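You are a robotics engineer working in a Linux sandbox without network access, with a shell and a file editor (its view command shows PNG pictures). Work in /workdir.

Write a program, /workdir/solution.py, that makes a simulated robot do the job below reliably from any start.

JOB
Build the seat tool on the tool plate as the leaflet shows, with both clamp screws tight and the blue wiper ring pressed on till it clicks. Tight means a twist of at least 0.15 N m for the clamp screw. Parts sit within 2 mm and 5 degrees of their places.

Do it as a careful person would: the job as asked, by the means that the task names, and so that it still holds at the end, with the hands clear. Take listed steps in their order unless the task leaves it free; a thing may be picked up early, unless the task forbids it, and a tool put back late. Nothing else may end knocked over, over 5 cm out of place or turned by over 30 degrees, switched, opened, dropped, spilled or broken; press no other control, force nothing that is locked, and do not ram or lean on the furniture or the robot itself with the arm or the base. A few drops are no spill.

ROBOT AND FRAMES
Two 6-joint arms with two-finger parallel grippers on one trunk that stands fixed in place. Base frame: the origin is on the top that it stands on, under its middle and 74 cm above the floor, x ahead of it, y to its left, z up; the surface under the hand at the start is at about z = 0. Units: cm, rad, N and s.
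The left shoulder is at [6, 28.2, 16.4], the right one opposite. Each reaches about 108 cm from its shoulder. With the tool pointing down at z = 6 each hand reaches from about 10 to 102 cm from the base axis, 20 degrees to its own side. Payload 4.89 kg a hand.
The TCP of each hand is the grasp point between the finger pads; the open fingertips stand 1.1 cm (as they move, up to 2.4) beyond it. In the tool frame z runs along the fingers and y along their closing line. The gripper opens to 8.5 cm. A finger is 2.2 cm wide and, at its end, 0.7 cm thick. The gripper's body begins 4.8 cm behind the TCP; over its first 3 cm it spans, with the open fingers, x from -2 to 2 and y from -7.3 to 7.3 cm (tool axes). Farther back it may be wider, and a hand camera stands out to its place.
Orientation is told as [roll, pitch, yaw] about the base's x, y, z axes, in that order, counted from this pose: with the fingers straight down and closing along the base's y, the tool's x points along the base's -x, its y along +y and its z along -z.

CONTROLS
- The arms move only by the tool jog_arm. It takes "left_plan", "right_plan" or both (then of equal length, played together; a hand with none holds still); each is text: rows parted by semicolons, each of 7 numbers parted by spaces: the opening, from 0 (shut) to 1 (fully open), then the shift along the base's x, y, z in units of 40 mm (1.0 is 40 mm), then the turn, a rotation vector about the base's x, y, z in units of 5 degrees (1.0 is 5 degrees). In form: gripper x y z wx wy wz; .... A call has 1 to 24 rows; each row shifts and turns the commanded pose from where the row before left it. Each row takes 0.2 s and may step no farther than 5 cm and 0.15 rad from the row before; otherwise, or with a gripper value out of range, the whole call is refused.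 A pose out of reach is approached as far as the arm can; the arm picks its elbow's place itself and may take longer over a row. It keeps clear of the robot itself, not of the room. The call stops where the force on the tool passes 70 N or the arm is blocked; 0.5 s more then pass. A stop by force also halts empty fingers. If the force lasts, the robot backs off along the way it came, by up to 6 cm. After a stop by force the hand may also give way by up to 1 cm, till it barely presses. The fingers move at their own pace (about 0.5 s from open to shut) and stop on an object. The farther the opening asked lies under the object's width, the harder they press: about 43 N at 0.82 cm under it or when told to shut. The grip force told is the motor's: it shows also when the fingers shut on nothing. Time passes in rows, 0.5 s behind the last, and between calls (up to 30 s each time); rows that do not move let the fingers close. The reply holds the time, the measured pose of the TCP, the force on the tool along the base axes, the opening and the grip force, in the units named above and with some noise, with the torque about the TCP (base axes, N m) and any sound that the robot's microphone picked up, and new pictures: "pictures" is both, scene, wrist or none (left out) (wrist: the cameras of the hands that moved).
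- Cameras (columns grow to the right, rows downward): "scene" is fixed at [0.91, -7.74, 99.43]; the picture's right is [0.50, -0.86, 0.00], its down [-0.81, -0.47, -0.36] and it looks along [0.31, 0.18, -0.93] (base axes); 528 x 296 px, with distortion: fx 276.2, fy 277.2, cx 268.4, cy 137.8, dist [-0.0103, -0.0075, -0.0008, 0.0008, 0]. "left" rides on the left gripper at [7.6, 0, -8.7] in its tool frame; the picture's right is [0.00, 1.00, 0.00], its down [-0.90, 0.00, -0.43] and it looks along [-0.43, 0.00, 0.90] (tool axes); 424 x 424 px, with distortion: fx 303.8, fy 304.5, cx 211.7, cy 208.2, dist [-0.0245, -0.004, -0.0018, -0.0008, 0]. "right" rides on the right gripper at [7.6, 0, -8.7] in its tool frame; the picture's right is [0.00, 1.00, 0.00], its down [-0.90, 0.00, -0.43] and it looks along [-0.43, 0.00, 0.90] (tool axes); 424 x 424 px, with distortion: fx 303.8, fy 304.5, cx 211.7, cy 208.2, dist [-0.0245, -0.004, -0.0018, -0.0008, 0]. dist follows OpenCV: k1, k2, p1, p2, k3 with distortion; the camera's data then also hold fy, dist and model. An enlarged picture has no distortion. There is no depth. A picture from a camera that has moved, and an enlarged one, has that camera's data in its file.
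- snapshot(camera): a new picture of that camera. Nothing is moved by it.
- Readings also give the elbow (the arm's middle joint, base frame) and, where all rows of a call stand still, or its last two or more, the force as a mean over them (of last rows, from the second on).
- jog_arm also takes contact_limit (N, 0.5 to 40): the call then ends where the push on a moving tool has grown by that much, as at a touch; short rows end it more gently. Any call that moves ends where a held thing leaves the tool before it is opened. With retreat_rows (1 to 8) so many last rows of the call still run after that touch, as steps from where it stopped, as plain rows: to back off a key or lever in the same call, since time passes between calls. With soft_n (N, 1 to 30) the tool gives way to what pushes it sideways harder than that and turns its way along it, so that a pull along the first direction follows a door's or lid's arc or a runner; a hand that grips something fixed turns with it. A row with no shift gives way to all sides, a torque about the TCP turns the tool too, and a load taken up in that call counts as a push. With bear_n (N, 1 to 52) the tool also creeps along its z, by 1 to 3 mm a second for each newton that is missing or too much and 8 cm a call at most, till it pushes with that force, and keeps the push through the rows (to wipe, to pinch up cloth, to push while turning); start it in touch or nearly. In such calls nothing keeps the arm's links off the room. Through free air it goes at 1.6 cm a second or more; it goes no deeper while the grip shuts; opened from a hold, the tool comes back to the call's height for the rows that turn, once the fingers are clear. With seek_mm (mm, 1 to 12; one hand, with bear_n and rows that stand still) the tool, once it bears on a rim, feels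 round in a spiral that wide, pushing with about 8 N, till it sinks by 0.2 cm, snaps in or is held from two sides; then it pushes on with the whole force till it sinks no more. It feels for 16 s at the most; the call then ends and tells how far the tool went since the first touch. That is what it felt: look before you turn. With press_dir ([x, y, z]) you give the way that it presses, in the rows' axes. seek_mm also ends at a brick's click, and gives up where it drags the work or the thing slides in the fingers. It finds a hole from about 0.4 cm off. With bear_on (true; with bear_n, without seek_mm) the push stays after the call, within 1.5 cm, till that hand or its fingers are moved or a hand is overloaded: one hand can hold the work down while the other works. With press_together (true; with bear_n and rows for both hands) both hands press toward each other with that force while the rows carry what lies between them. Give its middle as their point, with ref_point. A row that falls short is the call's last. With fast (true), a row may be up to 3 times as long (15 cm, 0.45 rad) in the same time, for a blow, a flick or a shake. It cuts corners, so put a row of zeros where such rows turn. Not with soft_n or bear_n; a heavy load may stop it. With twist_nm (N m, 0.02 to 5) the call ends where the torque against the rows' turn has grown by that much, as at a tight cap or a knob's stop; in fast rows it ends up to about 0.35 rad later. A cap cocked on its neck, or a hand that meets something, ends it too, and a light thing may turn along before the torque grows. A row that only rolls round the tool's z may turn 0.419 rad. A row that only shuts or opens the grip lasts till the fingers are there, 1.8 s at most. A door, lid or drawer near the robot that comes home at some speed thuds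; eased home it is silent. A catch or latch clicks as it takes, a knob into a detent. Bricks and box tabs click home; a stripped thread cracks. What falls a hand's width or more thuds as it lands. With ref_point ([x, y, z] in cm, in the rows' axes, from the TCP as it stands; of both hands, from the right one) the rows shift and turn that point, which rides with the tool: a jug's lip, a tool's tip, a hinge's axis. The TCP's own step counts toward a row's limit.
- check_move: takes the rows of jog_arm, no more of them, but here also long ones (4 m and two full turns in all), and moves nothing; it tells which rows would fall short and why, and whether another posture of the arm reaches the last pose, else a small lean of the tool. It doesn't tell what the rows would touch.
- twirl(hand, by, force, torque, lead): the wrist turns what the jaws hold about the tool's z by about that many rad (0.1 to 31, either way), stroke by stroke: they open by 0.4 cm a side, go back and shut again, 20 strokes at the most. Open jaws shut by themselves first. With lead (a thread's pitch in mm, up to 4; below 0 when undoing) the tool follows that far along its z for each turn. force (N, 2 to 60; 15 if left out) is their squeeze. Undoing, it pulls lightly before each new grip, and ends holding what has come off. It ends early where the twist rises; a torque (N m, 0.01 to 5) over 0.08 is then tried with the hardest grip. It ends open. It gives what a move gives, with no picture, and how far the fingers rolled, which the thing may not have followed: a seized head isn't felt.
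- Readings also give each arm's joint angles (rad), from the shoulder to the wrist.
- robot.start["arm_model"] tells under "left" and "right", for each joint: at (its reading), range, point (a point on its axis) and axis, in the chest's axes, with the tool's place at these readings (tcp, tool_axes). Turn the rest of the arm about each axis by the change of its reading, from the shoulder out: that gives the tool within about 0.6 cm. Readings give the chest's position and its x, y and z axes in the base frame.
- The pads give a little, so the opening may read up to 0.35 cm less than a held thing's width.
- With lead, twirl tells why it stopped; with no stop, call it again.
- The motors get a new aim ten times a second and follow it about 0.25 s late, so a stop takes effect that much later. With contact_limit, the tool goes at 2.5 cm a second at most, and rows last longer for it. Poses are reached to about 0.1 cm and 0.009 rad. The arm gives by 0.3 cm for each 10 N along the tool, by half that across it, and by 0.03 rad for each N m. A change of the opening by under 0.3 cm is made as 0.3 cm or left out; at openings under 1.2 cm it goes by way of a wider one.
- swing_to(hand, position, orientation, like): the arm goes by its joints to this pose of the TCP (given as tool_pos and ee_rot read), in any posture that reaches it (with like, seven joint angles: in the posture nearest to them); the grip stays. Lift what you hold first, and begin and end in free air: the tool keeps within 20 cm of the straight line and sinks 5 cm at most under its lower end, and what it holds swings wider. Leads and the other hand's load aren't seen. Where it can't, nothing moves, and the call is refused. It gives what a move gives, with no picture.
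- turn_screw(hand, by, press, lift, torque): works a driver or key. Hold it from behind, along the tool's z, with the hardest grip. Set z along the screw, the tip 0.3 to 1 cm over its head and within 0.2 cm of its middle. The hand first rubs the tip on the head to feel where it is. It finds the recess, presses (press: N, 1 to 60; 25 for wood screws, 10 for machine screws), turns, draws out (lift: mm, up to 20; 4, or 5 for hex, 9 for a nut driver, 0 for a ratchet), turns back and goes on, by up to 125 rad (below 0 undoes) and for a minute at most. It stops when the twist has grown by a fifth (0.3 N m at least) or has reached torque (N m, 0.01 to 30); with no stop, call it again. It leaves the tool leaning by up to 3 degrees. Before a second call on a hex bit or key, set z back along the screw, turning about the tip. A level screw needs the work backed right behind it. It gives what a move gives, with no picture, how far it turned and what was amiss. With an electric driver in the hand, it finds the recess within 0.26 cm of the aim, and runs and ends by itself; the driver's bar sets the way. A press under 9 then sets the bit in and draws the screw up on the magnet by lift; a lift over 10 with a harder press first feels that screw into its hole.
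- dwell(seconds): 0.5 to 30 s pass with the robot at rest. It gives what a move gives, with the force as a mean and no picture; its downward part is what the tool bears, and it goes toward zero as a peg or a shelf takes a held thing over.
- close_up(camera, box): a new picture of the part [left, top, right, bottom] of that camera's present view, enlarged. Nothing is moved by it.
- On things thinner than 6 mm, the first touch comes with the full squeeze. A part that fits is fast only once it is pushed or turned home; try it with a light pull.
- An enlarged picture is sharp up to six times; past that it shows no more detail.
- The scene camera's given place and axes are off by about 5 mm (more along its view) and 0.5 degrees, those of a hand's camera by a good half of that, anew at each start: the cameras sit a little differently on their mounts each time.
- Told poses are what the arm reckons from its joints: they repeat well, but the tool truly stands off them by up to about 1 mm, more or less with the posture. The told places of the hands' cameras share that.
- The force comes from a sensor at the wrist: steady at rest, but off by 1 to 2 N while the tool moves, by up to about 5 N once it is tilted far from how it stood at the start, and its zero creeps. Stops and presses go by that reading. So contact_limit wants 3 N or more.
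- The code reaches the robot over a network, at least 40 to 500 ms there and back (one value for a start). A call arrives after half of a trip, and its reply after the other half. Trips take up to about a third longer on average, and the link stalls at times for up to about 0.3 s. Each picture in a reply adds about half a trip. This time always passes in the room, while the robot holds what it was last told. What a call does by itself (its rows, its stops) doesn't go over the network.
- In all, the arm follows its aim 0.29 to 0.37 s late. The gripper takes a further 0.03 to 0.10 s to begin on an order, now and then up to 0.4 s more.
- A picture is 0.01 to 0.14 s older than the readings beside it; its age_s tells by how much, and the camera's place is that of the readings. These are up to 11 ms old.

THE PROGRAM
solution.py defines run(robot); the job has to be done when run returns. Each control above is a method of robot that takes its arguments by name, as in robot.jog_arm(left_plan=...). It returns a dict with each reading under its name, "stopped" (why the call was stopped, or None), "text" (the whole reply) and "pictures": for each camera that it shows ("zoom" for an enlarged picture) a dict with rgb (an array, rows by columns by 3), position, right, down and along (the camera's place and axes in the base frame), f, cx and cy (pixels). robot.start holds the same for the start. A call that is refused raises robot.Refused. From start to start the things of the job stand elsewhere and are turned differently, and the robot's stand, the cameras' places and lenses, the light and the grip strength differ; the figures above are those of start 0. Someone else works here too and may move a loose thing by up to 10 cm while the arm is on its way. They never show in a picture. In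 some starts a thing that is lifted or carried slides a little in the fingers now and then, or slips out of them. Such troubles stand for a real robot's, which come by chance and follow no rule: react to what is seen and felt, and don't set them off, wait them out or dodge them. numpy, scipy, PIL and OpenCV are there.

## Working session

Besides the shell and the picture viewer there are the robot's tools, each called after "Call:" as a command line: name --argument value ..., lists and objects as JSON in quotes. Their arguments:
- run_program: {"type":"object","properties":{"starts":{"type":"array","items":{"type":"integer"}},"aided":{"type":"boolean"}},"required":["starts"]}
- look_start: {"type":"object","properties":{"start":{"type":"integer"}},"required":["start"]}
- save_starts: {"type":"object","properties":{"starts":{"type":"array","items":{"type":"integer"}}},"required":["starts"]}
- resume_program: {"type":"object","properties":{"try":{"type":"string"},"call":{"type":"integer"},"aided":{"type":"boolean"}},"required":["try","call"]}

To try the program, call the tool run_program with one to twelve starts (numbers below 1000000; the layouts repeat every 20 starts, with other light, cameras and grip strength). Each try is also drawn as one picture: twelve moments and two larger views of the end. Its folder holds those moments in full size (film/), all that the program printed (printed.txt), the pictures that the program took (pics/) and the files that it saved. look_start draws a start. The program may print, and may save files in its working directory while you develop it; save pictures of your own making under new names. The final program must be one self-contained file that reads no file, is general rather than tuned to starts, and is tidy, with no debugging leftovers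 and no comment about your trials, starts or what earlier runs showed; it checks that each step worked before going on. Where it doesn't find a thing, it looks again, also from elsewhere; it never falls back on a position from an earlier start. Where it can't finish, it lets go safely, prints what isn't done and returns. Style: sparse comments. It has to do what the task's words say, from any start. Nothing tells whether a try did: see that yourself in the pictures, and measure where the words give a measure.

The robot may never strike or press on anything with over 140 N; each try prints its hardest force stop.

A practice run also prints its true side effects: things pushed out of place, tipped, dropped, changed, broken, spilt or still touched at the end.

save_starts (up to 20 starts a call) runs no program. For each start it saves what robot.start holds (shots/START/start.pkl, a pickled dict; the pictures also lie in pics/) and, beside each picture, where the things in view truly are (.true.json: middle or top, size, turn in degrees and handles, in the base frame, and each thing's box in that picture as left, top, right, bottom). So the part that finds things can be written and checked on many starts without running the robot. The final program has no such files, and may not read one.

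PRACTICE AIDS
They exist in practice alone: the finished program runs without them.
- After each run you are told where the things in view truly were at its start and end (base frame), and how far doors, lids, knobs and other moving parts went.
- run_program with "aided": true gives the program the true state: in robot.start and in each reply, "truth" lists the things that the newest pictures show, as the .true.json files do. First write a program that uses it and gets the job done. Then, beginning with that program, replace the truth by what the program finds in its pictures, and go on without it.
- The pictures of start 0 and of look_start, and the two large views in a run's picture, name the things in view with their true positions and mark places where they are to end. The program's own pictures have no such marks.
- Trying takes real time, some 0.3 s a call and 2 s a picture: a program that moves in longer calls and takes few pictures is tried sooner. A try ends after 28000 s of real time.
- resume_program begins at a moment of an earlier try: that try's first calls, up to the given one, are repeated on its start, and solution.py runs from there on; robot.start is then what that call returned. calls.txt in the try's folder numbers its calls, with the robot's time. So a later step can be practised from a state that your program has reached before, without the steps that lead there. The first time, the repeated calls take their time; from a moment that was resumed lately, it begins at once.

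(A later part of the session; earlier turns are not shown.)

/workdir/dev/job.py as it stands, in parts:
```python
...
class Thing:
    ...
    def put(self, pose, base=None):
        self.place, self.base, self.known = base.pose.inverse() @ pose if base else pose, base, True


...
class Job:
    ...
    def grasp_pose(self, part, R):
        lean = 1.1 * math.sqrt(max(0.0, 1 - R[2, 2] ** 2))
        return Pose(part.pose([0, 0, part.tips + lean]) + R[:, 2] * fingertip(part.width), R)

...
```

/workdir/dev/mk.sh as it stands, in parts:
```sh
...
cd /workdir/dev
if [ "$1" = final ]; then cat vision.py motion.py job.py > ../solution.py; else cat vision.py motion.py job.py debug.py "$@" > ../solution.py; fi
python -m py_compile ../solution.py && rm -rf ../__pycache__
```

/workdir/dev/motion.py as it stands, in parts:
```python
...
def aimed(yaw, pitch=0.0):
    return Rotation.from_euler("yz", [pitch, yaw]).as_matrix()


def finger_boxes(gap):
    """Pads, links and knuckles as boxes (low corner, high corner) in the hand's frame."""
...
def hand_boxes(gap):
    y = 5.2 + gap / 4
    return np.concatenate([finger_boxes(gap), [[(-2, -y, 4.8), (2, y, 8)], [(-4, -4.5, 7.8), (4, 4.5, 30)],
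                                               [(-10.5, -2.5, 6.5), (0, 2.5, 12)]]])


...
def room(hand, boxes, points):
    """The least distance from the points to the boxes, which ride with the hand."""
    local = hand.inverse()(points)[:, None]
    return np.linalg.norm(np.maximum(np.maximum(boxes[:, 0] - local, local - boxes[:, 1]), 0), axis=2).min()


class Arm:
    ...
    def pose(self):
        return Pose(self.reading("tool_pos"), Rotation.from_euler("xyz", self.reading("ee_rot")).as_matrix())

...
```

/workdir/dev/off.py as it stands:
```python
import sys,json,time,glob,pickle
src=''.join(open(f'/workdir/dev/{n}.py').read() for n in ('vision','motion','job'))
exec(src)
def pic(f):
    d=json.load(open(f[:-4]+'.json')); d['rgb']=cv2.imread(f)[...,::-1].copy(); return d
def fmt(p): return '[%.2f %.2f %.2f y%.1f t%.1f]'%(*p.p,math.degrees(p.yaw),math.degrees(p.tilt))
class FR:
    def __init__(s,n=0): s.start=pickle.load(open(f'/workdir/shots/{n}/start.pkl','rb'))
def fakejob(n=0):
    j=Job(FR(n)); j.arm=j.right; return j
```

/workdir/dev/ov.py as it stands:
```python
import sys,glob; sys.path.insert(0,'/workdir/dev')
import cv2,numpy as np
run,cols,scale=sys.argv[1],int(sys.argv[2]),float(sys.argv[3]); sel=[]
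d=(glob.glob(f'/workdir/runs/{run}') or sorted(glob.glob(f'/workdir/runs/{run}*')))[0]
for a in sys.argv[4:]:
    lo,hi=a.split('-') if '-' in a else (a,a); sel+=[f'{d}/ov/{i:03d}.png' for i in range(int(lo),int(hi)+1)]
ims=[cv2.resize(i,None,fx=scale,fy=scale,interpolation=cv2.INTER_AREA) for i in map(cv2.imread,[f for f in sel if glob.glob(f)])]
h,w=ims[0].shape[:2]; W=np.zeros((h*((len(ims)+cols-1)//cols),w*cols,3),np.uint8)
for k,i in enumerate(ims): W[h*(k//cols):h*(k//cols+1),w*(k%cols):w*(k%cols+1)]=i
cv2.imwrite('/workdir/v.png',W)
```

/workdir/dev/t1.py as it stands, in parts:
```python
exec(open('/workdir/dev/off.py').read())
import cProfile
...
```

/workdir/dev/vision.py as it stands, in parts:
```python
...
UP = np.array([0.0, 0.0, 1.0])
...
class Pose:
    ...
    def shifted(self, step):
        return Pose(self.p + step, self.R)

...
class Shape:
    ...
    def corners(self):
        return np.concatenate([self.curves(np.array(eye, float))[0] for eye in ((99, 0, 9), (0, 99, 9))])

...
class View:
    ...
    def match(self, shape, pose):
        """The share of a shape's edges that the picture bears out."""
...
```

```bash
cd /workdir; sed -n '/install oval/,/install clamp/p' runs/025_start6/log.txt | cut -c1-210; echo; sed -n '/ tighten/,$p' runs/025_start2/log.txt | cut -c1-200 | head -40
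```

```text
#72 t125 install oval clamp
#72 t125 take oval clamp
    ov19 find m 0.68 [25.15 32.05 1.25 y-82.2 t0.0] true-est [0.05 0.05 0.05] tilt 0
    grasp [0.00 0.00 0.00 y85.7 t0.0]
    ov20 take m 0.72 [25.18 32.06 1.20 y-82.5 t0.0] true-est [0.02 0.04 0.1 ] tilt 0
        T#87 oval clamp [25.2 32.1  4.3] turn -83.00 tilt 0
#87 t151 insert oval clamp
        T#90 oval clamp [25.2 32.1  1.8] turn -82.00 tilt 0
      #90 t154 [24.77, 27.39, 9.8] F [0.0, 0.0, 0.3] Mz 0.02 gap 0.0 23.6 stopped in row 4 (right hand): the held thing left the tool 
  !! #91 check_plate the oval clamp is not in the fingers
#92 t157 install oval clamp
#92 t157 take oval clamp
    ov21 find m 0.74 [25.17 32.01 1.18 y-82.0 t0.0] true-est [0.03 0.09 0.12] tilt 0
    grasp [0.00 0.00 0.00 y85.9 t0.0]
    ov22 take m 0.72 [25.18 32.02 1.15 y-82.2 t0.0] true-est [0.02 0.08 0.15] tilt 0
        T#107 oval clamp [25.2 32.   4.2] turn -82.00 tilt 0
#107 t181 insert oval clamp
        T#110 oval clamp [25.2 32.1  1.8] turn -82.00 tilt 0
      #110 t184 [24.84, 28.11, 9.72] F [0.0, 0.1, -0.4] Mz 0.01 gap 0.0 24.0 stopped in row 4 (right hand): the held thing left the tool 
  !! #111 check_plate the oval clamp is not in the fingers
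#112 t187 install oval clamp
#112 t187 take oval clamp
    ov23 find m 0.76 [25.22 32.01 1.16 y-81.8 t0.0] true-est [-0.02  0.09  0.14] tilt 0
    grasp [0.00 0.00 0.00 y86.2 t0.0]
    ov24 take m 0.71 [25.26 32.06 1.16 y-81.8 t0.0] true-est [-0.06  0.04  0.14] tilt 0
        T#122 oval clamp [25.2 32.1  4.3] turn -82.00 tilt 1
#122 t204 insert oval clamp
        T#125 oval clamp [23.   7.4  8.9] turn -34.00 tilt 0
    ov25 check_plate m 0.72 [27.16 3.04 -0.04 y-33.4 t0.0] 
    ov26 check_grip m 0.81 [23.00 7.33 8.29 y-33.9 t0.1] true-est [-0.    0.07  0.11] tilt 0
    ov27 check_grip m 0.81 [23.00 7.33 8.29 y-33.9 t0.1] true-est [-0.    0.07  0.11] tilt 0
    grip [-0.03 0.00 -1.99 y-168.1 t0.3] [-0.32 -0.03] 5.67
        T#129 oval clamp [27.2  3.1  7.7] turn -34.00 tilt 0
    ov28 check_grip m 0.78 [27.17 3.08 7.07 y-33.4 t0.2] true-est [0.03 0.02 0.13] tilt 0
    ov29 check_grip m 0.78 [27.17 3.09 7.06 y-33.4 t0.3] true-est [0.03 0.01 0.14] tilt 0
    grip [0.04 0.02 -1.99 y-168.1 t0.3] [-0.29 -0.11] 5.67
        T#131 oval clamp [27.2  3.   6.7] turn -34.00 tilt 0
        T#136 oval clamp [27.2  3.1  3.8] turn -34.00 tilt 0
    ov30 seated m 0.81 [27.17 3.01 3.17 y-33.4 t0.2] true-est [0.03 0.09 0.13] tilt 0
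    seated -> True
#141 t231 install clamp screw

#146 t180 tighten
    ov38 measure_screws m 0.68 [29.50 -3.72 -0.05 y-10.1 t0.0] 
    ov39 measure_screws m 0.76 [33.31 -4.40 2.74 y-10.1 t0.0] true-est [ 0.09  0.   -0.04] tilt 0
    ov40 measure_screws m 0.82 [25.67 -3.05 2.79 y-10.1 t0.0] true-est [ 0.03  0.05 -0.09] tilt 0
    measure_screws -> [2.78 2.84]
#151 t184 turn_screw clamp screw 30.33 5.40 0.41
        T#171 clamp screw [33.4 -4.4  3.8] turn 93.00 tilt 0
    turn_screw -> False
#177 t252 turn_screw clamp screw 33.10 5.40 0.41
        T#194 clamp screw [25.7 -3.1  3.8] turn 41.00 tilt 0
      #200 t328 twist_nm=0.22 [25.7, -3.08, 7.11] F [0.6, 0.2, -0.2] Mz -0.02 gap 1.16 32.4 stopped in row 4 (right hand): the torque grew by the amount asked 
    turn_screw -> True
    ov41 measure_screws m 0.63 [29.50 -3.71 -0.04 y-9.8 t0.0] 
    ov42 measure_screws m 0.67 [33.31 -4.38 2.08 y-9.8 t0.0] true-est [ 0.09 -0.02  0.02] tilt 0
    ov43 measure_screws m 0.49 [25.68 -3.05 2.03 y-9.8 t0.0] true-est [ 0.02 -0.05  0.07] tilt 0
    measure_screws -> [2.12 2.08]
#207 t334 turn_screw clamp screw 10 2.50 0.12
      #212 t341 contact_limit=5 [33.36, -4.4, 7.01] F [0.3, 0.7, 1.3] Mz 0.01 gap 1.65 0.1 stopped in row 3 (right hand): touch 
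  !! #212 reach_screw the fingers do not go round a screw's head
#213 t343 tighten
    ov44 measure_screws m 0.69 [29.51 -3.72 -0.04 y-9.8 t0.0] 
    ov45 measure_screws m 0.70 [33.32 -4.39 2.08 y-9.8 t0.0] true-est [ 0.08 -0.01  0.02] tilt 0
    ov46 measure_screws m 0.73 [25.67 -3.07 2.06 y-9.8 t0.0] true-est [ 0.03 -0.03  0.04] tilt 0
    measure_screws -> [2.13 2.11]
    ov47 measure_screws m 0.68 [29.48 -3.74 -0.05 y-9.9 t0.0] 
    ov48 measure_screws m 0.68 [33.30 -4.40 2.08 y-9.9 t0.0] true-est [0.1  0.   0.02] tilt 0
    ov49 measure_screws m 0.58 [25.67 -3.08 2.06 y-9.9 t0.0] true-est [ 0.03 -0.02  0.04] tilt 0
    measure_screws -> [2.13 2.1 ]
#223 t347 turn_screw clamp screw 10 2.50 0.12
      #231 t358 contact_limit=5 [33.36, -4.41, 7.02] F [0.8, 0.7, 0.9] Mz 0.02 gap 1.68 0.1 stopped in row 3 (right hand): touch 
  !! #231 reach_screw the fingers do not go round a screw's head
#232 t360 tighten
    ov50 measure_screws m 0.68 [29.51 -3.73 -0.05 y-9.8 t0.0] 
    ov51 measure_screws m 0.71 [33.32 -4.39 2.11 y-9.8 t0.0] true-est [ 0.08 -0.01 -0.01] tilt 0
    ov52 measure_screws m 0.73 [25.67 -3.08 2.08 y-9.8 t0.0] true-est [ 0.03 -0.02  0.02] tilt 0
    measure_screws -> [2.15 2.12]
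    ov53 measure_screws m 0.68 [29.51 -3.72 -0.04 y-9.8 t0.0] 
    ov54 measure_screws m 0.64 [33.33 -4.39 2.09 y-9.8 t0.0] true-est [ 0.07 -0.01  0.01] tilt 0
    ov55 measure_screws m 0.73 [25.67 -3.07 2.08 y-9.8 t0.0] true-est [ 0.03 -0.03  0.02] tilt 0
    measure_screws -> [2.14 2.12]
```

```bash
cd /workdir; ls runs/025_start6/pics | head -8; for s in 6 13 16 3; do echo == $s; grep -E "twist|measure_screws ->|heard" runs/025_start$s/log.txt | cut -c1-130; done; grep -h "seek\|THUD" runs/025*/log.txt | cut -c1-200; grep -h "grasp \[" runs/025_start{6,13,16}/log.txt | head -30 | awk '{print $5,$6}' | tr '\n' ' '
```

```text
000_left.json
000_left.png
000_right.json
000_right.png
000_scene.json
000_scene.png
017_zoom.json
017_zoom.png
== 6
    measure_screws -> [2.73 2.79]
    measure_screws -> [2.15 2.18]
      #268 t520 twist_nm=0.22 [23.83, 4.97, 6.95] F [-0.5, -0.1, 0.1] Mz -0.03 gap 1.17 29.9 stopped in row 10 (right hand): the t
      #281 t552 twist_nm=0.22 [30.35, 0.8, 6.93] F [-0.7, 0.0, 1.0] Mz -0.14 gap 1.17 30.0 stopped in row 19 (right hand): the tor
      #290 t570 twist_nm=0.22 [23.9, 5.08, 6.96] F [0.2, -0.6, 0.6] Mz 0.07 gap 1.2 29.8 stopped in row 3 (right hand): the torque
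    measure_screws -> [2.15 2.17]
      #362 t698 contact_limit=38 [27.12, 2.98, 8.59] F [-0.8, -0.6, 2.6] Mz -0.01 gap 2.76 0.0 heard: snap | stopped in row 24 (le
== 13
    measure_screws -> [2.8  2.76]
    measure_screws -> [2.13 2.25]
    measure_screws -> [2.14 2.18]
      #226 t440 twist_nm=0.22 [27.39, -2.87, 6.97] F [0.0, 0.1, 0.5] Mz -0.06 gap 1.15 30.9 stopped in row 16 (right hand): the to
      #238 t465 twist_nm=0.22 [34.86, -5.08, 6.96] F [0.3, 0.8, 1.0] Mz -0.16 gap 1.15 30.8 stopped in row 18 (right hand): the to
      #251 t488 twist_nm=0.22 [27.35, -2.89, 7.07] F [-0.3, 0.1, -0.2] Mz 0.02 gap 1.15 30.8 stopped in row 8 (right hand): the to
    measure_screws -> [2.12 2.18]
      #321 t610 contact_limit=38 [31.29, -3.98, 8.54] F [-3.5, 7.1, 36.0] Mz 0.0 gap 2.92 4.3 heard: snap 
== 16
    measure_screws -> [2.72 2.79]
    measure_screws -> [2.19 2.25]
      #218 t436 twist_nm=0.22 [25.06, 7.29, 7.09] F [0.3, 0.5, 0.6] Mz -0.1 gap 1.15 40.7 stopped in row 11 (right hand): the torq
    measure_screws -> [2.2  2.14]
      #236 t476 twist_nm=0.22 [30.01, 1.44, 7.03] F [0.9, 1.0, 0.4] Mz -0.06 gap 1.15 40.3 stopped in row 19 (right hand): the tor
      #245 t494 twist_nm=0.22 [25.07, 7.27, 6.97] F [1.3, 0.5, 0.2] Mz 0.03 gap 1.29 41.0 stopped in row 3 (right hand): the torqu
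      #258 t515 twist_nm=0.22 [30.11, 1.44, 7.04] F [0.8, 0.3, 0.0] Mz -0.17 gap 1.15 40.6 stopped in row 4 (right hand): the torq
    measure_screws -> [2.14 2.15]
      #328 t644 contact_limit=38 [27.62, 4.31, 8.62] F [-0.2, 0.9, 2.4] Mz -0.02 gap 2.74 0.0 heard: snap | stopped in row 24 (lef
== 3
    measure_screws -> [2.73 2.85]
    measure_screws -> [2.21 2.2 ]
      #206 t360 twist_nm=0.22 [25.75, 0.86, 7.02] F [-1.0, -0.5, -0.3] Mz -0.11 gap 1.16 34.0 stopped in row 20 (right hand): the 
      #214 t374 twist_nm=0.22 [18.98, 4.9, 7.07] F [-1.0, 0.0, 0.3] Mz -0.01 gap 1.28 33.3 stopped in row 4 (right hand): the torq
      #221 t384 twist_nm=0.22 [25.63, 0.95, 7.09] F [0.4, 0.3, -0.2] Mz -0.18 gap 1.16 34.1 stopped in row 4 (right hand): the tor
    measure_screws -> [2.14 2.16]
      #287 t487 contact_limit=38 [22.53, 2.88, 8.6] F [0.1, 0.7, 2.3] Mz 0.0 gap 2.72 0.1 heard: snap | stopped in row 23 (left ha
      #54 t76 bear_n=14 seek_mm=4 press_dir=[0, 0, -1] [27.67, -6.11, 5.82] F [0.6, -0.1, -2.2] Mz -0.01 gap 4.0 38.0 the right tool went since the first touch: [-0.1, 0.02, 0.04] | stopped in row 3 (
      #352 t660 bear_n=14 seek_mm=4 press_dir=[0, 0, -1] [31.17, -4.02, 8.83] F [0.4, -1.0, -1.9] Mz 0.0 gap 3.55 30.6 the left tool went since the first touch: [-0.03, 0.06, -0.01] | stopped in row 3
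      #54 t75 bear_n=14 seek_mm=4 press_dir=[0, 0, -1] [31.36, 1.25, 5.67] F [0.0, 0.0, -2.8] Mz -0.01 gap 4.0 32.7 the right tool went since the first touch: [-0.09, 0.08, -0.01] | stopped in row 3 (
      #66 t118 bear_n=14 seek_mm=4 press_dir=[0, 0, -1] [27.14, 3.03, 5.52] F [0.0, -0.3, -1.5] Mz 0.0 gap 3.96 29.8 the right tool went since the first touch: [0.02, 0.05, -1.89] | stopped in row 3 (
      #56 t91 bear_n=14 seek_mm=4 press_dir=[0, 0, -1] [28.12, -6.97, 5.69] F [0.5, 0.7, -2.3] Mz 0.01 gap 4.0 35.7 the right tool went since the first touch: [-0.01, 0.02, -1.76] | stopped in row 3 (
y57.3 t0.0] y85.7 t0.0] y85.9 t0.0] y86.2 t0.0] y34.4 t0.0] y80.2 t0.0] y-27.7 t0.0] y-85.0 t0.0] y-85.0 t0.0] y-85.0 t0.0] y114.6 t0.0] y88.2 t0.0] y137.5 t0.0] y80.2 t0.0] y-27.7 t0.0] y-85.0 t0.0] y-85.0 t0.0] y-85.0 t0.0] y114.6 t0.0] y83.4 t0.0] y137.5 t0.0] y80.2 t0.0] y-39.1 t0.0] y-85.0 t0.0] y-85.0 t0.0] y-85.0 t0.0] 
```

```bash
cd /workdir; python - <<'E'
import re,glob,numpy as np,collections
S=collections.defaultdict(list)
for f in glob.glob('runs/025*/log.txt'):
    part=''
    for l in open(f):
        m=re.match(r'#\d+ t\d+ (install|tighten|take_over) ?(.*)',l)
        if m: part=m.group(2) or m.group(1)
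        m=re.match(r'\s+ov\d+ (\w+) m ([\d.]+) .*?\](?: true-est \[(.*)\])?',l)
        if m:
            e=[float(x) for x in m.group(3).split()] if m.group(3) else [np.nan]*3
            S[(m.group(1),part)].append([float(m.group(2))]+e)
for k in sorted(S):
    a=np.array(S[k]); e=a[:,1:]; e=e[np.abs(e).max(1)<1.5]
    print(k,len(a),'m %.2f..%.2f'%(a[:,0].min(),a[:,0].max()), 'mean',np.round(e.mean(0),2) if len(e) else '','max',np.round(np.abs(e).max(0),2) if len(e) else '')
E
```

```text
('check_grip', 'clamp screw') 96 m 0.59..0.80 mean [-0.04 -0.01  0.04] max [0.65 0.12 0.8 ]
('check_grip', 'guide bush') 48 m 0.42..0.89 mean [-0.01 -0.03  0.02] max [0.12 0.21 0.34]
('check_grip', 'oval clamp') 48 m 0.19..0.85 mean [-0.02 -0.01  0.02] max [0.2  0.09 0.63]
('check_grip', 'pilot pin') 32 m 0.34..0.84 mean [-0.01  0.11  0.11] max [0.08 0.76 1.13]
('check_grip', 'seat mandrel') 32 m 0.67..0.78 mean [-0.03  0.06  0.03] max [0.13 0.14 0.1 ]
('check_grip', 'setting ring') 32 m 0.67..0.81 mean [-0.04  0.07  0.05] max [0.11 0.2  0.28]
('check_grip', 'wiper ring') 32 m 0.24..0.84 mean [-0.04  0.11  0.06] max [0.13 0.22 0.31]
('check_plate', 'clamp screw') 24 m 0.68..0.82 mean  max 
('check_plate', 'guide bush') 12 m 0.71..0.84 mean [-0.02 -0.02  0.02] max [0.08 0.11 0.05]
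('check_plate', 'oval clamp') 12 m 0.71..0.81 mean  max 
('check_plate', 'pilot pin') 8 m 0.70..0.77 mean  max 
('check_plate', 'seat mandrel') 8 m 0.67..0.75 mean  max 
('check_plate', 'setting ring') 8 m 0.66..0.76 mean  max 
('check_plate', 'wiper ring') 8 m 0.63..0.71 mean  max 
('find', 'clamp screw') 24 m 0.62..0.73 mean [ 0.01 -0.02  0.  ] max [0.11 0.11 0.01]
('find', 'guide bush') 12 m 0.78..0.86 mean [-0.02 -0.01  0.02] max [0.1  0.09 0.05]
('find', 'oval clamp') 14 m 0.68..0.84 mean [-0.    0.    0.03] max [0.13 0.09 0.14]
('find', 'pilot pin') 8 m 0.79..0.89 mean [-0.02  0.04  0.  ] max [0.08 0.08 0.  ]
('find', 'seat mandrel') 8 m 0.79..0.88 mean [-0.03  0.05  0.02] max [0.11 0.11 0.04]
('find', 'setting ring') 8 m 0.86..0.93 mean [-0.04  0.03  0.01] max [0.11 0.09 0.03]
('find', 'wiper ring') 8 m 0.85..0.93 mean [-0.04  0.03  0.01] max [0.09 0.07 0.04]
('learn_mount', 'left') 32 m 0.92..0.96 mean [-0.03 -0.03 -0.1 ] max [0.47 0.59 0.69]
('learn_mount', 'right') 52 m 0.41..0.92 mean [-0.04  0.07  0.09] max [0.73 0.71 0.83]
('measure_screws', 'tighten') 174 m 0.45..0.82 mean [-0.01 -0.   -0.05] max [0.15 0.12 0.18]
('search', 'guide bush') 12 m 0.60..0.66 mean  max 
('search', 'left') 8 m 0.68..0.76 mean  max 
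('search', 'right') 13 m 0.85..0.92 mean [-0.09  0.05  0.06] max [0.93 0.5  0.66]
('search', 'wiper ring') 8 m 0.58..0.65 mean  max 
('seated', 'clamp screw') 24 m 0.71..0.79 mean [-0.02  0.01 -0.04] max [0.18 0.12 0.12]
('seated', 'guide bush') 12 m 0.79..0.90 mean [ 0.   -0.03  0.03] max [0.07 0.1  0.09]
('seated', 'oval clamp') 12 m 0.77..0.87 mean [-0.03  0.    0.06] max [0.13 0.09 0.13]
('seated', 'pilot pin') 8 m 0.72..0.81 mean [-0.03  0.05  0.  ] max [0.13 0.1  0.06]
('seated', 'seat mandrel') 8 m 0.72..0.79 mean [-0.03  0.06  0.02] max [0.1  0.12 0.05]
('seated', 'setting ring') 8 m 0.87..0.90 mean [-0.02  0.06  0.02] max [0.1  0.11 0.06]
('seated', 'wiper ring') 8 m 0.82..0.89 mean [-0.03  0.05 -0.02] max [0.09 0.08 0.05]
('take', 'clamp screw') 24 m 0.55..0.67 mean [-0.01  0.    0.01] max [0.15 0.15 0.01]
('take', 'guide bush') 12 m 0.82..0.91 mean [-0.03 -0.02  0.02] max [0.13 0.11 0.08]
('take', 'oval clamp') 14 m 0.68..0.79 mean [-0.01 -0.01  0.05] max [0.1  0.11 0.15]
('take', 'pilot pin') 8 m 0.67..0.77 mean [-0.02  0.05  0.  ] max [0.09 0.1  0.01]
('take', 'seat mandrel') 8 m 0.66..0.76 mean [-0.03  0.06  0.02] max [0.08 0.1  0.06]
('take', 'setting ring') 8 m 0.85..0.90 mean [-0.02  0.06  0.03] max [0.1  0.1  0.07]
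('take', 'wiper ring') 8 m 0.83..0.91 mean [-0.07  0.02  0.02] max [0.13 0.06 0.06]
```

```bash
cd /workdir; grep -l "learn_mount m 0.[0-6]" runs/025*/log.txt | while read f; do echo $f; sed -n '1,/install/p' $f | grep -v "T#" | cut -c1-150; done; echo; for f in runs/025*/log.txt; do echo $f | cut -c6-16; grep "^    grip" $f | awk '{printf "%s %s %s %s| ", $2,$3,$4,$6}' | tr -d '[]'; echo; done | cut -c1-420
```

```text
runs/025_start6/log.txt
#2 t4 take_over right
    ov0 search m 0.85 [26.79 3.00 -0.66 y-33.2 t0.0] true-est [0.41 0.1  0.66] tilt 0
    ov1 learn_mount m 0.44 [26.97 2.83 -0.39 y-33.4 t0.4] true-est [0.23 0.26 0.39] tilt 0
    ov2 learn_mount m 0.87 [27.07 3.25 -0.79 y-33.3 t0.2] true-est [ 0.12 -0.16  0.79] tilt 0
    ov3 learn_mount m 0.41 [26.66 3.03 -0.23 y-33.4 t0.2] true-est [0.53 0.08 0.23] tilt 0
    ov4 learn_mount m 0.88 [27.28 3.16 -0.81 y-33.3 t0.3] true-est [-0.08 -0.06  0.81] tilt 0
    mount [-0.07  0.32 -0.78] [ 2.56 -5.51  6.7 ] [27.10 3.01 0.08 y-33.6 t0.0] 0.19
    ov5 search m 0.87 [26.85 3.03 -0.65 y-33.3 t0.0] true-est [0.35 0.07 0.65] tilt 0
    ov6 learn_mount m 0.42 [27.00 2.79 -0.25 y-33.4 t0.5] true-est [0.21 0.3  0.25] tilt 0
    ov7 learn_mount m 0.86 [27.06 3.23 -0.80 y-33.3 t0.2] true-est [ 0.13 -0.14  0.8 ] tilt 0
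    ov8 learn_mount m 0.84 [26.87 3.03 -0.83 y-33.4 t0.3] true-est [0.32 0.07 0.83] tilt 0
    ov9 learn_mount m 0.86 [27.30 3.18 -0.81 y-33.3 t0.2] true-est [-0.1  -0.08  0.81] tilt 0
    mount [-0.13  0.05 -0.79] [-4.98 -2.25  1.69] [27.12 3.02 -0.03 y-33.4 t0.0] 0.02
#40 t69 install guide bush

025_start10
0.05 -0.02 -4.98 t0.2| 0.03 -0.02 -4.98 t0.2| -0.03 0.01 -2.63 t0.3| -0.04 -0.00 -2.62 t0.2| 0.01 -0.04 -4.69 t0.4| 0.03 -0.04 -4.69 t0.4| 0.04 0.08 -4.67 t1.0| -0.02 0.08 -4.67 t1.2| 
025_start12
0.32 0.19 -5.28 t2.6| -0.01 0.09 -4.86 t1.9| 0.01 -0.07 -2.03 t0.4| 0.00 -0.08 -2.01 t0.4| 0.05 -0.07 -4.67 t0.2| 0.05 -0.04 -4.68 t0.1| 0.00 -0.00 -4.68 t0.7| -0.00 -0.03 -4.68 t0.7| 
025_start13
0.05 0.03 -4.95 t0.5| 0.04 0.03 -4.97 t0.5| 0.06 0.02 -1.97 t0.2| 0.10 -0.01 -1.98 t0.2| 0.01 0.03 -4.67 t0.2| 0.06 -0.01 -4.68 t0.4| 0.00 -0.03 -4.69 t0.2| 0.04 0.01 -4.68 t0.3| 0.08 -0.00 -2.60 t0.1| 0.11 0.00 -2.60 t0.3| -0.03 0.03 -8.28 t0.3| -0.07 -0.04 -8.26 t0.5| 0.03 -0.03 -6.09 t0.4| -0.01 -0.03 -6.09 t0.3| 0.01 0.02 -2.53 t0.2| -0.01 0.01 -2.54 t0.2| 
025_start14
-0.02 -0.04 -4.95 t0.4| -0.04 -0.03 -4.94 t0.5| 0.02 -0.03 -1.95 t0.2| 0.02 -0.02 -1.95 t0.3| 0.06 0.02 -4.66 t0.6| 0.07 0.01 -4.66 t0.8| -0.00 -0.02 -4.68 t0.4| 0.04 -0.04 -4.68 t0.4| 
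025_start16
0.04 -0.05 -4.97 t0.5| 0.00 -0.05 -4.96 t0.5| -0.04 -0.04 -2.02 t0.2| -0.02 -0.03 -2.02 t0.2| 0.04 -0.00 -4.74 t0.4| 0.02 -0.06 -4.74 t0.7| 0.08 -0.00 -4.71 t0.6| 0.08 0.05 -4.71 t0.9| 0.02 0.06 -2.65 t0.3| 0.06 0.00 -2.63 t0.0| 0.03 0.04 -8.26 t0.2| 0.04 0.00 -8.24 t0.3| -0.05 0.02 -6.13 t0.1| -0.06 0.01 -6.13 t0.3| 0.05 0.03 -2.47 t0.5| 0.04 0.04 -2.49 t0.5| 
025_start2/
0.02 0.01 -4.97 t0.8| 0.01 -0.00 -5.01 t0.8| -0.05 -0.00 -1.98 t0.2| -0.04 0.03 -2.00 t0.1| 0.15 -0.02 -4.89 t0.8| 0.15 -0.01 -4.89 t0.9| 0.01 0.05 -4.71 t0.3| 0.04 0.05 -4.71 t0.5| 
025_start3/
-0.00 0.00 -4.97 t0.2| -0.03 -0.02 -4.98 t0.2| -0.05 -0.03 -2.05 t0.4| -0.05 -0.02 -2.05 t0.4| -0.07 -0.07 -4.69 t0.8| -0.04 -0.10 -4.69 t0.9| 0.02 -0.08 -4.67 t0.7| 0.03 -0.05 -4.68 t1.0| -0.00 0.04 -2.58 t0.5| 0.01 0.07 -2.60 t0.6| -0.03 0.10 -8.25 t0.2| -0.06 0.07 -8.24 t0.4| 0.02 0.07 -6.14 t0.4| 0.01 0.00 -6.14 t1.1| -0.06 0.06 -2.51 t0.2| -0.04 0.05 -2.49 t0.3| 
025_start4/
0.05 0.00 -4.98 t0.5| 0.03 0.02 -5.01 t0.5| 0.01 -0.01 -1.98 t0.2| 0.05 0.01 -1.98 t0.2| -0.07 -0.02 -4.67 t0.5| -0.03 -0.07 -4.67 t0.8| 0.00 -0.03 -4.72 t0.3| 0.05 -0.01 -4.65 t1.8| 0.11 0.03 -2.79 t1.1| 0.15 0.05 -2.79 t1.8| -0.05 0.01 -8.23 t0.3| -0.10 0.03 -8.21 t0.5| -0.06 -0.08 -6.17 t0.0| -0.04 0.02 -6.17 t0.3| -0.02 0.02 -2.49 t0.4| -0.02 0.04 -2.49 t0.4| 
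025_start5/
0.02 -0.03 -4.96 t0.2| -0.02 0.01 -4.95 t0.2| -0.03 0.02 -2.02 t0.4| -0.02 -0.02 -2.04 t0.5| -0.01 -0.00 -4.62 t0.1| -0.00 0.01 -4.62 t0.2| 0.07 -0.00 -4.65 t1.4| 0.07 -0.01 -4.65 t1.6| 0.18 0.01 -2.66 t1.8| 0.17 0.03 -2.67 t1.8| 0.07 -0.00 -8.23 t0.4| 0.03 -0.04 -8.22 t0.3| -0.02 0.04 -6.17 t0.2| 0.01 -0.00 -6.17 t0.2| -0.01 0.01 -2.52 t0.1| 0.03 0.00 -2.52 t0.2| 
025_start6/
0.11 -0.03 -4.93 t0.4| 0.09 -0.01 -4.94 t0.4| -0.03 0.00 -1.99 t0.3| 0.04 0.02 -1.99 t0.3| -0.01 0.06 -4.66 t0.8| 0.03 0.04 -4.65 t1.0| 0.05 -0.05 -4.70 t0.2| 0.07 -0.03 -4.71 t0.2| 0.05 0.01 -2.65 t0.5| 0.10 -0.03 -2.64 t0.5| -0.01 -0.01 -8.24 t0.5| -0.07 0.00 -8.23 t0.8| 0.04 0.01 -6.22 t0.1| 0.04 -0.02 -6.23 t0.2| 0.05 -0.03 -2.54 t0.1| 0.04 -0.03 -2.55 t0.1| 
025_start7/
-0.07 -0.04 -5.03 t0.1| -0.06 -0.03 -5.05 t0.1| 0.06 -0.02 -2.56 t0.5| 0.04 -0.04 -2.56 t0.4| -0.03 0.07 -4.66 t0.6| 0.03 0.04 -4.66 t0.7| 0.02 -0.10 -4.69 t0.6| 0.09 -0.11 -4.68 t0.7| 0.08 0.00 -2.66 t1.0| 0.10 0.05 -2.67 t0.8| 0.03 -0.02 -8.25 t0.2| -0.02 -0.03 -8.24 t0.2| 0.14 0.05 -6.15 t0.6| 0.11 0.04 -6.15 t0.5| -0.07 0.01 -2.57 t0.5| -0.01 0.02 -2.57 t0.2| 
025_start8/
0.04 0.01 -4.94 t0.4| 0.02 0.02 -4.92 t0.3| 0.03 0.01 -1.96 t0.2| 0.03 0.01 -1.95 t0.2| 0.03 0.01 -4.66 t0.3| 0.12 0.03 -4.68 t1.7| -0.00 0.06 -4.63 t1.5| -0.02 0.05 -4.63 t1.7| 0.18 -0.03 -2.77 t1.0| 0.22 -0.01 -2.77 t1.1| 0.02 -0.01 -8.20 t0.2| -0.00 -0.00 -8.20 t0.2| 0.04 -0.00 -6.08 t0.2| -0.00 -0.01 -6.08 t0.1| 0.03 -0.05 -2.45 t0.6| 0.03 -0.01 -2.44 t0.6| 
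```

```bash
cd /workdir; sed -n '/install guide/,/install oval/p' runs/025_start12/log.txt | cut -c1-170; for s in 7 10; do sed -n '/install oval/,/install clamp/p' runs/025_start$s/log.txt | cut -c1-170; done; python dev/ov.py 025_start12 4 1 9-12
```

```text
#25 t34 install guide bush
#25 t34 take guide bush
    ov5 search m 0.66 [29.60 16.36 -0.14 y-85.8 t0.0] 
    ov6 find m 0.85 [33.55 11.47 0.46 y-85.8 t0.0] true-est [-0.05  0.03  0.04] tilt 0
    grasp [0.00 0.00 0.00 y45.8 t0.0]
    ov7 take m 0.89 [33.57 11.44 0.45 y-85.8 t0.0] true-est [-0.07  0.06  0.05] tilt 0
        T#43 bronze guide bush [33.6 11.5  5.5] turn -85.00 tilt 0
#43 t60 insert guide bush
        T#46 bronze guide bush [28.3  0.   7.7] turn -45.00 tilt 0
    ov8 check_plate m 0.82 [27.88 -6.15 -0.05 y77.2 t0.0] true-est [-0.08  0.05  0.05] tilt 0
    ov9 check_grip m 0.42 [28.38 -0.03 5.22 y85.8 t1.1] true-est [-0.03  0.04 -0.02] tilt 0
    ov10 check_grip m 0.49 [28.15 0.26 4.89 y85.8 t2.5] true-est [ 0.05 -0.21  0.32] tilt 0
    grip [0.32 0.19 -5.28 y-0.0 t2.6] [-0.92 -2.44] 4.00
        T#50 bronze guide bush [27.9 -6.4  6.9] turn -45.00 tilt 2
    ov11 check_grip m 0.48 [27.81 -6.21 4.06 y85.7 t0.8] true-est [ 0.06 -0.19  0.34] tilt 2
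    ov12 check_grip m 0.57 [27.89 -6.52 4.47 y85.7 t0.6] true-est [ 0.02  0.09 -0.07] tilt 2
    grip [-0.01 0.09 -4.86 y-0.0 t1.9] [-0.6  -1.85] 4.00
        T#52 bronze guide bush [27.9 -6.   5.5] turn -45.00 tilt 2
        T#53 bronze guide bush [27.8 -6.1  5. ] turn -45.00 tilt 2
      #53 t68 contact_limit=12 [27.7, -6.13, 7.36] F [-2.6, 0.1, -3.8] Mz -0.01 gap 4.0 37.0 stopped in row 5 (right hand): touch 
        T#54 bronze guide bush [27.8 -6.1  3.4] turn -45.00 tilt 2
      #54 t76 bear_n=14 seek_mm=4 press_dir=[0, 0, -1] [27.67, -6.11, 5.82] F [0.6, -0.1, -2.2] Mz -0.01 gap 4.0 38.0 the right tool went since the first touch: [-0.1, 0.
      #55 t77 contact_limit=12 [27.68, -6.11, 5.79] F [0.7, 0.3, -2.2] Mz 0.0 gap 4.0 38.2 stopped in row 3 (right hand): touch 
    ov13 seated m 0.90 [27.84 -6.12 0.73 y85.8 t0.3] true-est [-0.04  0.03  0.07] tilt 0
    seated -> True
#60 t81 install oval clamp
#57 t75 install oval clamp
#57 t75 take oval clamp
    ov14 find m 0.78 [26.62 13.77 1.29 y-90.0 t0.0] true-est [-0.02  0.03  0.01] tilt 0
    grasp [0.00 0.00 0.00 y90.0 t0.0]
    ov15 take m 0.71 [26.60 13.76 1.27 y-90.1 t0.0] true-est [0.   0.04 0.03] tilt 0
        T#67 oval clamp [26.6 13.7  4.2] turn -90.00 tilt 0
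#67 t87 insert oval clamp
        T#70 oval clamp [ 37.6 -10.3   8.3] turn 170.00 tilt 0
    ov16 check_plate m 0.80 [31.68 -9.21 0.01 y-10.6 t0.0] 
    ov17 check_grip m 0.27 [37.52 -10.26 8.33 y170.2 t0.3] true-est [ 0.08 -0.04 -0.53] tilt 0
    ov18 check_grip m 0.77 [37.62 -10.32 7.81 y170.4 t0.2] true-est [-0.03  0.02 -0.01] tilt 0
    grip [0.06 -0.02 -2.56 y-179.3 t0.5] [ 0.46 -0.04] 5.68
        T#74 oval clamp [31.8 -9.2  7.6] turn 169.00 tilt 0
    ov19 check_grip m 0.77 [31.80 -9.25 7.12 y169.3 t0.5] true-est [ 0.    0.05 -0.02] tilt 0
    ov20 check_grip m 0.78 [31.80 -9.25 7.12 y169.3 t0.5] true-est [-0.    0.05 -0.02] tilt 0
    grip [0.04 -0.04 -2.56 y-179.4 t0.4] [ 0.44 -0.09] 5.68
        T#76 oval clamp [31.6 -9.2  6.7] turn 169.00 tilt 0
        T#77 oval clamp [31.7 -9.2  3.8] turn 169.00 tilt 0
    ov21 seated m 0.84 [31.71 -9.18 3.28 y169.3 t0.3] true-est [-0.01 -0.02  0.02] tilt 0
    seated -> True
#82 t104 install clamp screw
#55 t79 install oval clamp
#55 t79 take oval clamp
    ov14 find m 0.70 [20.86 24.05 1.27 y-87.7 t0.0] true-est [-0.06 -0.05  0.03] tilt 0
    grasp [0.00 0.00 0.00 y80.3 t0.0]
    ov15 take m 0.70 [20.88 24.08 1.24 y-87.7 t0.0] true-est [-0.08 -0.08  0.06] tilt 0
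        T#69 oval clamp [20.9 24.   4.3] turn -88.00 tilt 1
#69 t98 insert oval clamp
        T#72 oval clamp [31.3  3.3  8.2] turn -135.00 tilt 0
    ov16 check_plate m 0.71 [26.23 0.13 -0.01 y44.0 t0.0] 
    ov17 check_grip m 0.19 [31.24 3.34 8.33 y-136.4 t0.4] true-est [ 0.06 -0.04 -0.63] tilt 0
    ov18 check_grip m 0.77 [31.32 3.34 7.64 y-135.3 t0.1] true-est [-0.02 -0.04  0.06] tilt 0
    grip [-0.03 0.01 -2.63 y-167.8 t0.3] [0.23 0.19] 5.68
        T#76 oval clamp [26.2  0.1  7.6] turn -136.00 tilt 0
    ov19 check_grip m 0.76 [26.29 0.18 7.06 y-136.3 t0.3] true-est [-0.09 -0.08  0.04] tilt 0
    ov20 check_grip m 0.77 [26.28 0.18 7.07 y-136.4 t0.2] true-est [-0.08 -0.08  0.03] tilt 0
    grip [-0.04 -0.00 -2.62 y-167.8 t0.2] [0.18 0.13] 5.68
        T#78 oval clamp [26.1  0.   6.7] turn -136.00 tilt 0
        T#83 oval clamp [26.2  0.1  3.8] turn -136.00 tilt 0
    ov21 seated m 0.80 [26.23 0.12 3.23 y-136.3 t0.1] true-est [-0.03 -0.02  0.07] tilt 0
    seated -> True
#88 t121 install clamp screw
```

View /workdir/v.png

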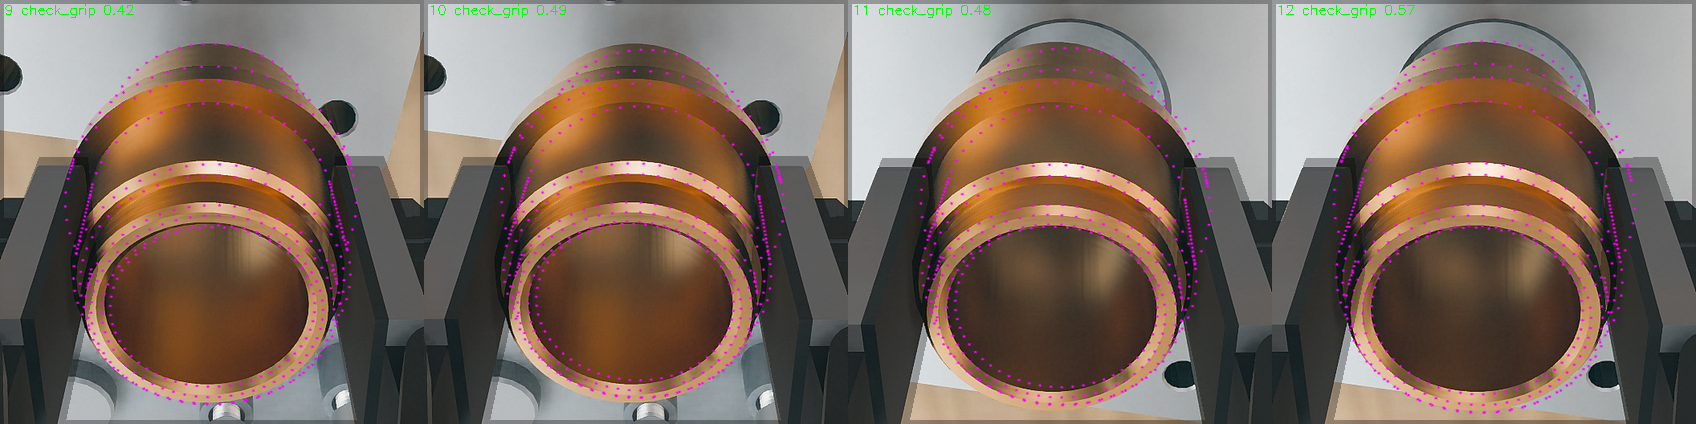

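```bash
cd /workdir/dev; python - <<'E'
m=open('motion.py').read()
m=m.replace('''    y = 5.2 + gap / 4
    return np.concatenate([finger_boxes(gap), [[(-2, -y, 4.8), (2, y, 8)], [(-4, -4.5, 7.8), (4, 4.5, 30)],
                                               [(-10.5, -2.5, 6.5), (0, 2.5, 12)]]])
''','''    """The fingers, their outer links, the palm, the wrist and the camera."""
    y = np.linspace(gap / 2 + 3.05, 6.8, 4)
    links = [[(-1.4, -max(y[i:i + 2]), 4 + 2 * i), (1.4, max(y[i:i + 2]), 6 + 2 * i)] for i in range(3)]
    return np.concatenate([finger_boxes(gap), links, [[(-2, -gap / 2 - 1.5, 4.8), (2, gap / 2 + 1.5, 8)],
                                                      [(-4, -4.5, 7.8), (4, 4.5, 30)],
                                                      [(-10.5, -2.5, 6.5), (0, 2.5, 12)]]])
''')
open('motion.py','w').write(m)
E
cat > t2.py <<'E'
exec(open('/workdir/dev/off.py').read())
j=fakejob(); j.bush.tray.put(Pose([26,21,0],yaw=-math.pi/2)); j.bush.known=False
part=j.clamp; part.tips=-.3
boxes=hand_boxes(part.width+.9); key=[t for t in j.things if t.name=='hex key'][0]
pts=key.pose(key.shape.corners()); print(len(pts))
oth=np.concatenate([t.pose(t.shape.corners()) for t in j.screws])
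for half in (math.pi,):
  for off in (-.3,-.21,0,.21,.3):
    print(off,[(p,round(min(room(j.grasp_pose(part,aimed(part.pose.yaw+half+off,p)).shifted(UP*z),boxes,pts) for z in range(9)),2),round(room(j.grasp_pose(part,aimed(part.pose.yaw+half+off,p)),boxes,oth),2)) for p in (-.45,-.3,0,.3,.45)])
E
python t2.py | sed 's/np.float64//g'
```

```text
751
-0.3 [(-0.45, (1.11), (2.9)), (-0.3, (0.55), (3.86)), (0, (0.0), (5.15)), (0.3, (0.0), (5.44)), (0.45, (0.0), (5.49))]
-0.21 [(-0.45, (0.74), (2.87)), (-0.3, (0.4), (3.84)), (0, (0.0), (5.51)), (0.3, (0.0), (5.79)), (0.45, (0.0), (5.85))]
0 [(-0.45, (0.07), (2.93)), (-0.3, (0.0), (3.88)), (0, (0.07), (5.97)), (0.3, (0.07), (6.51)), (0.45, (0.0), (6.57))]
0.21 [(-0.45, (0.0), (2.8)), (-0.3, (0.0), (3.79)), (0, (0.0), (5.74)), (0.3, (0.45), (5.96)), (0.45, (0.68), (6.02))]
0.3 [(-0.45, (0.0), (2.8)), (-0.3, (0.0), (3.79)), (0, (0.0), (5.39)), (0.3, (0.68), (5.66)), (0.45, (0.94), (5.71))]
```

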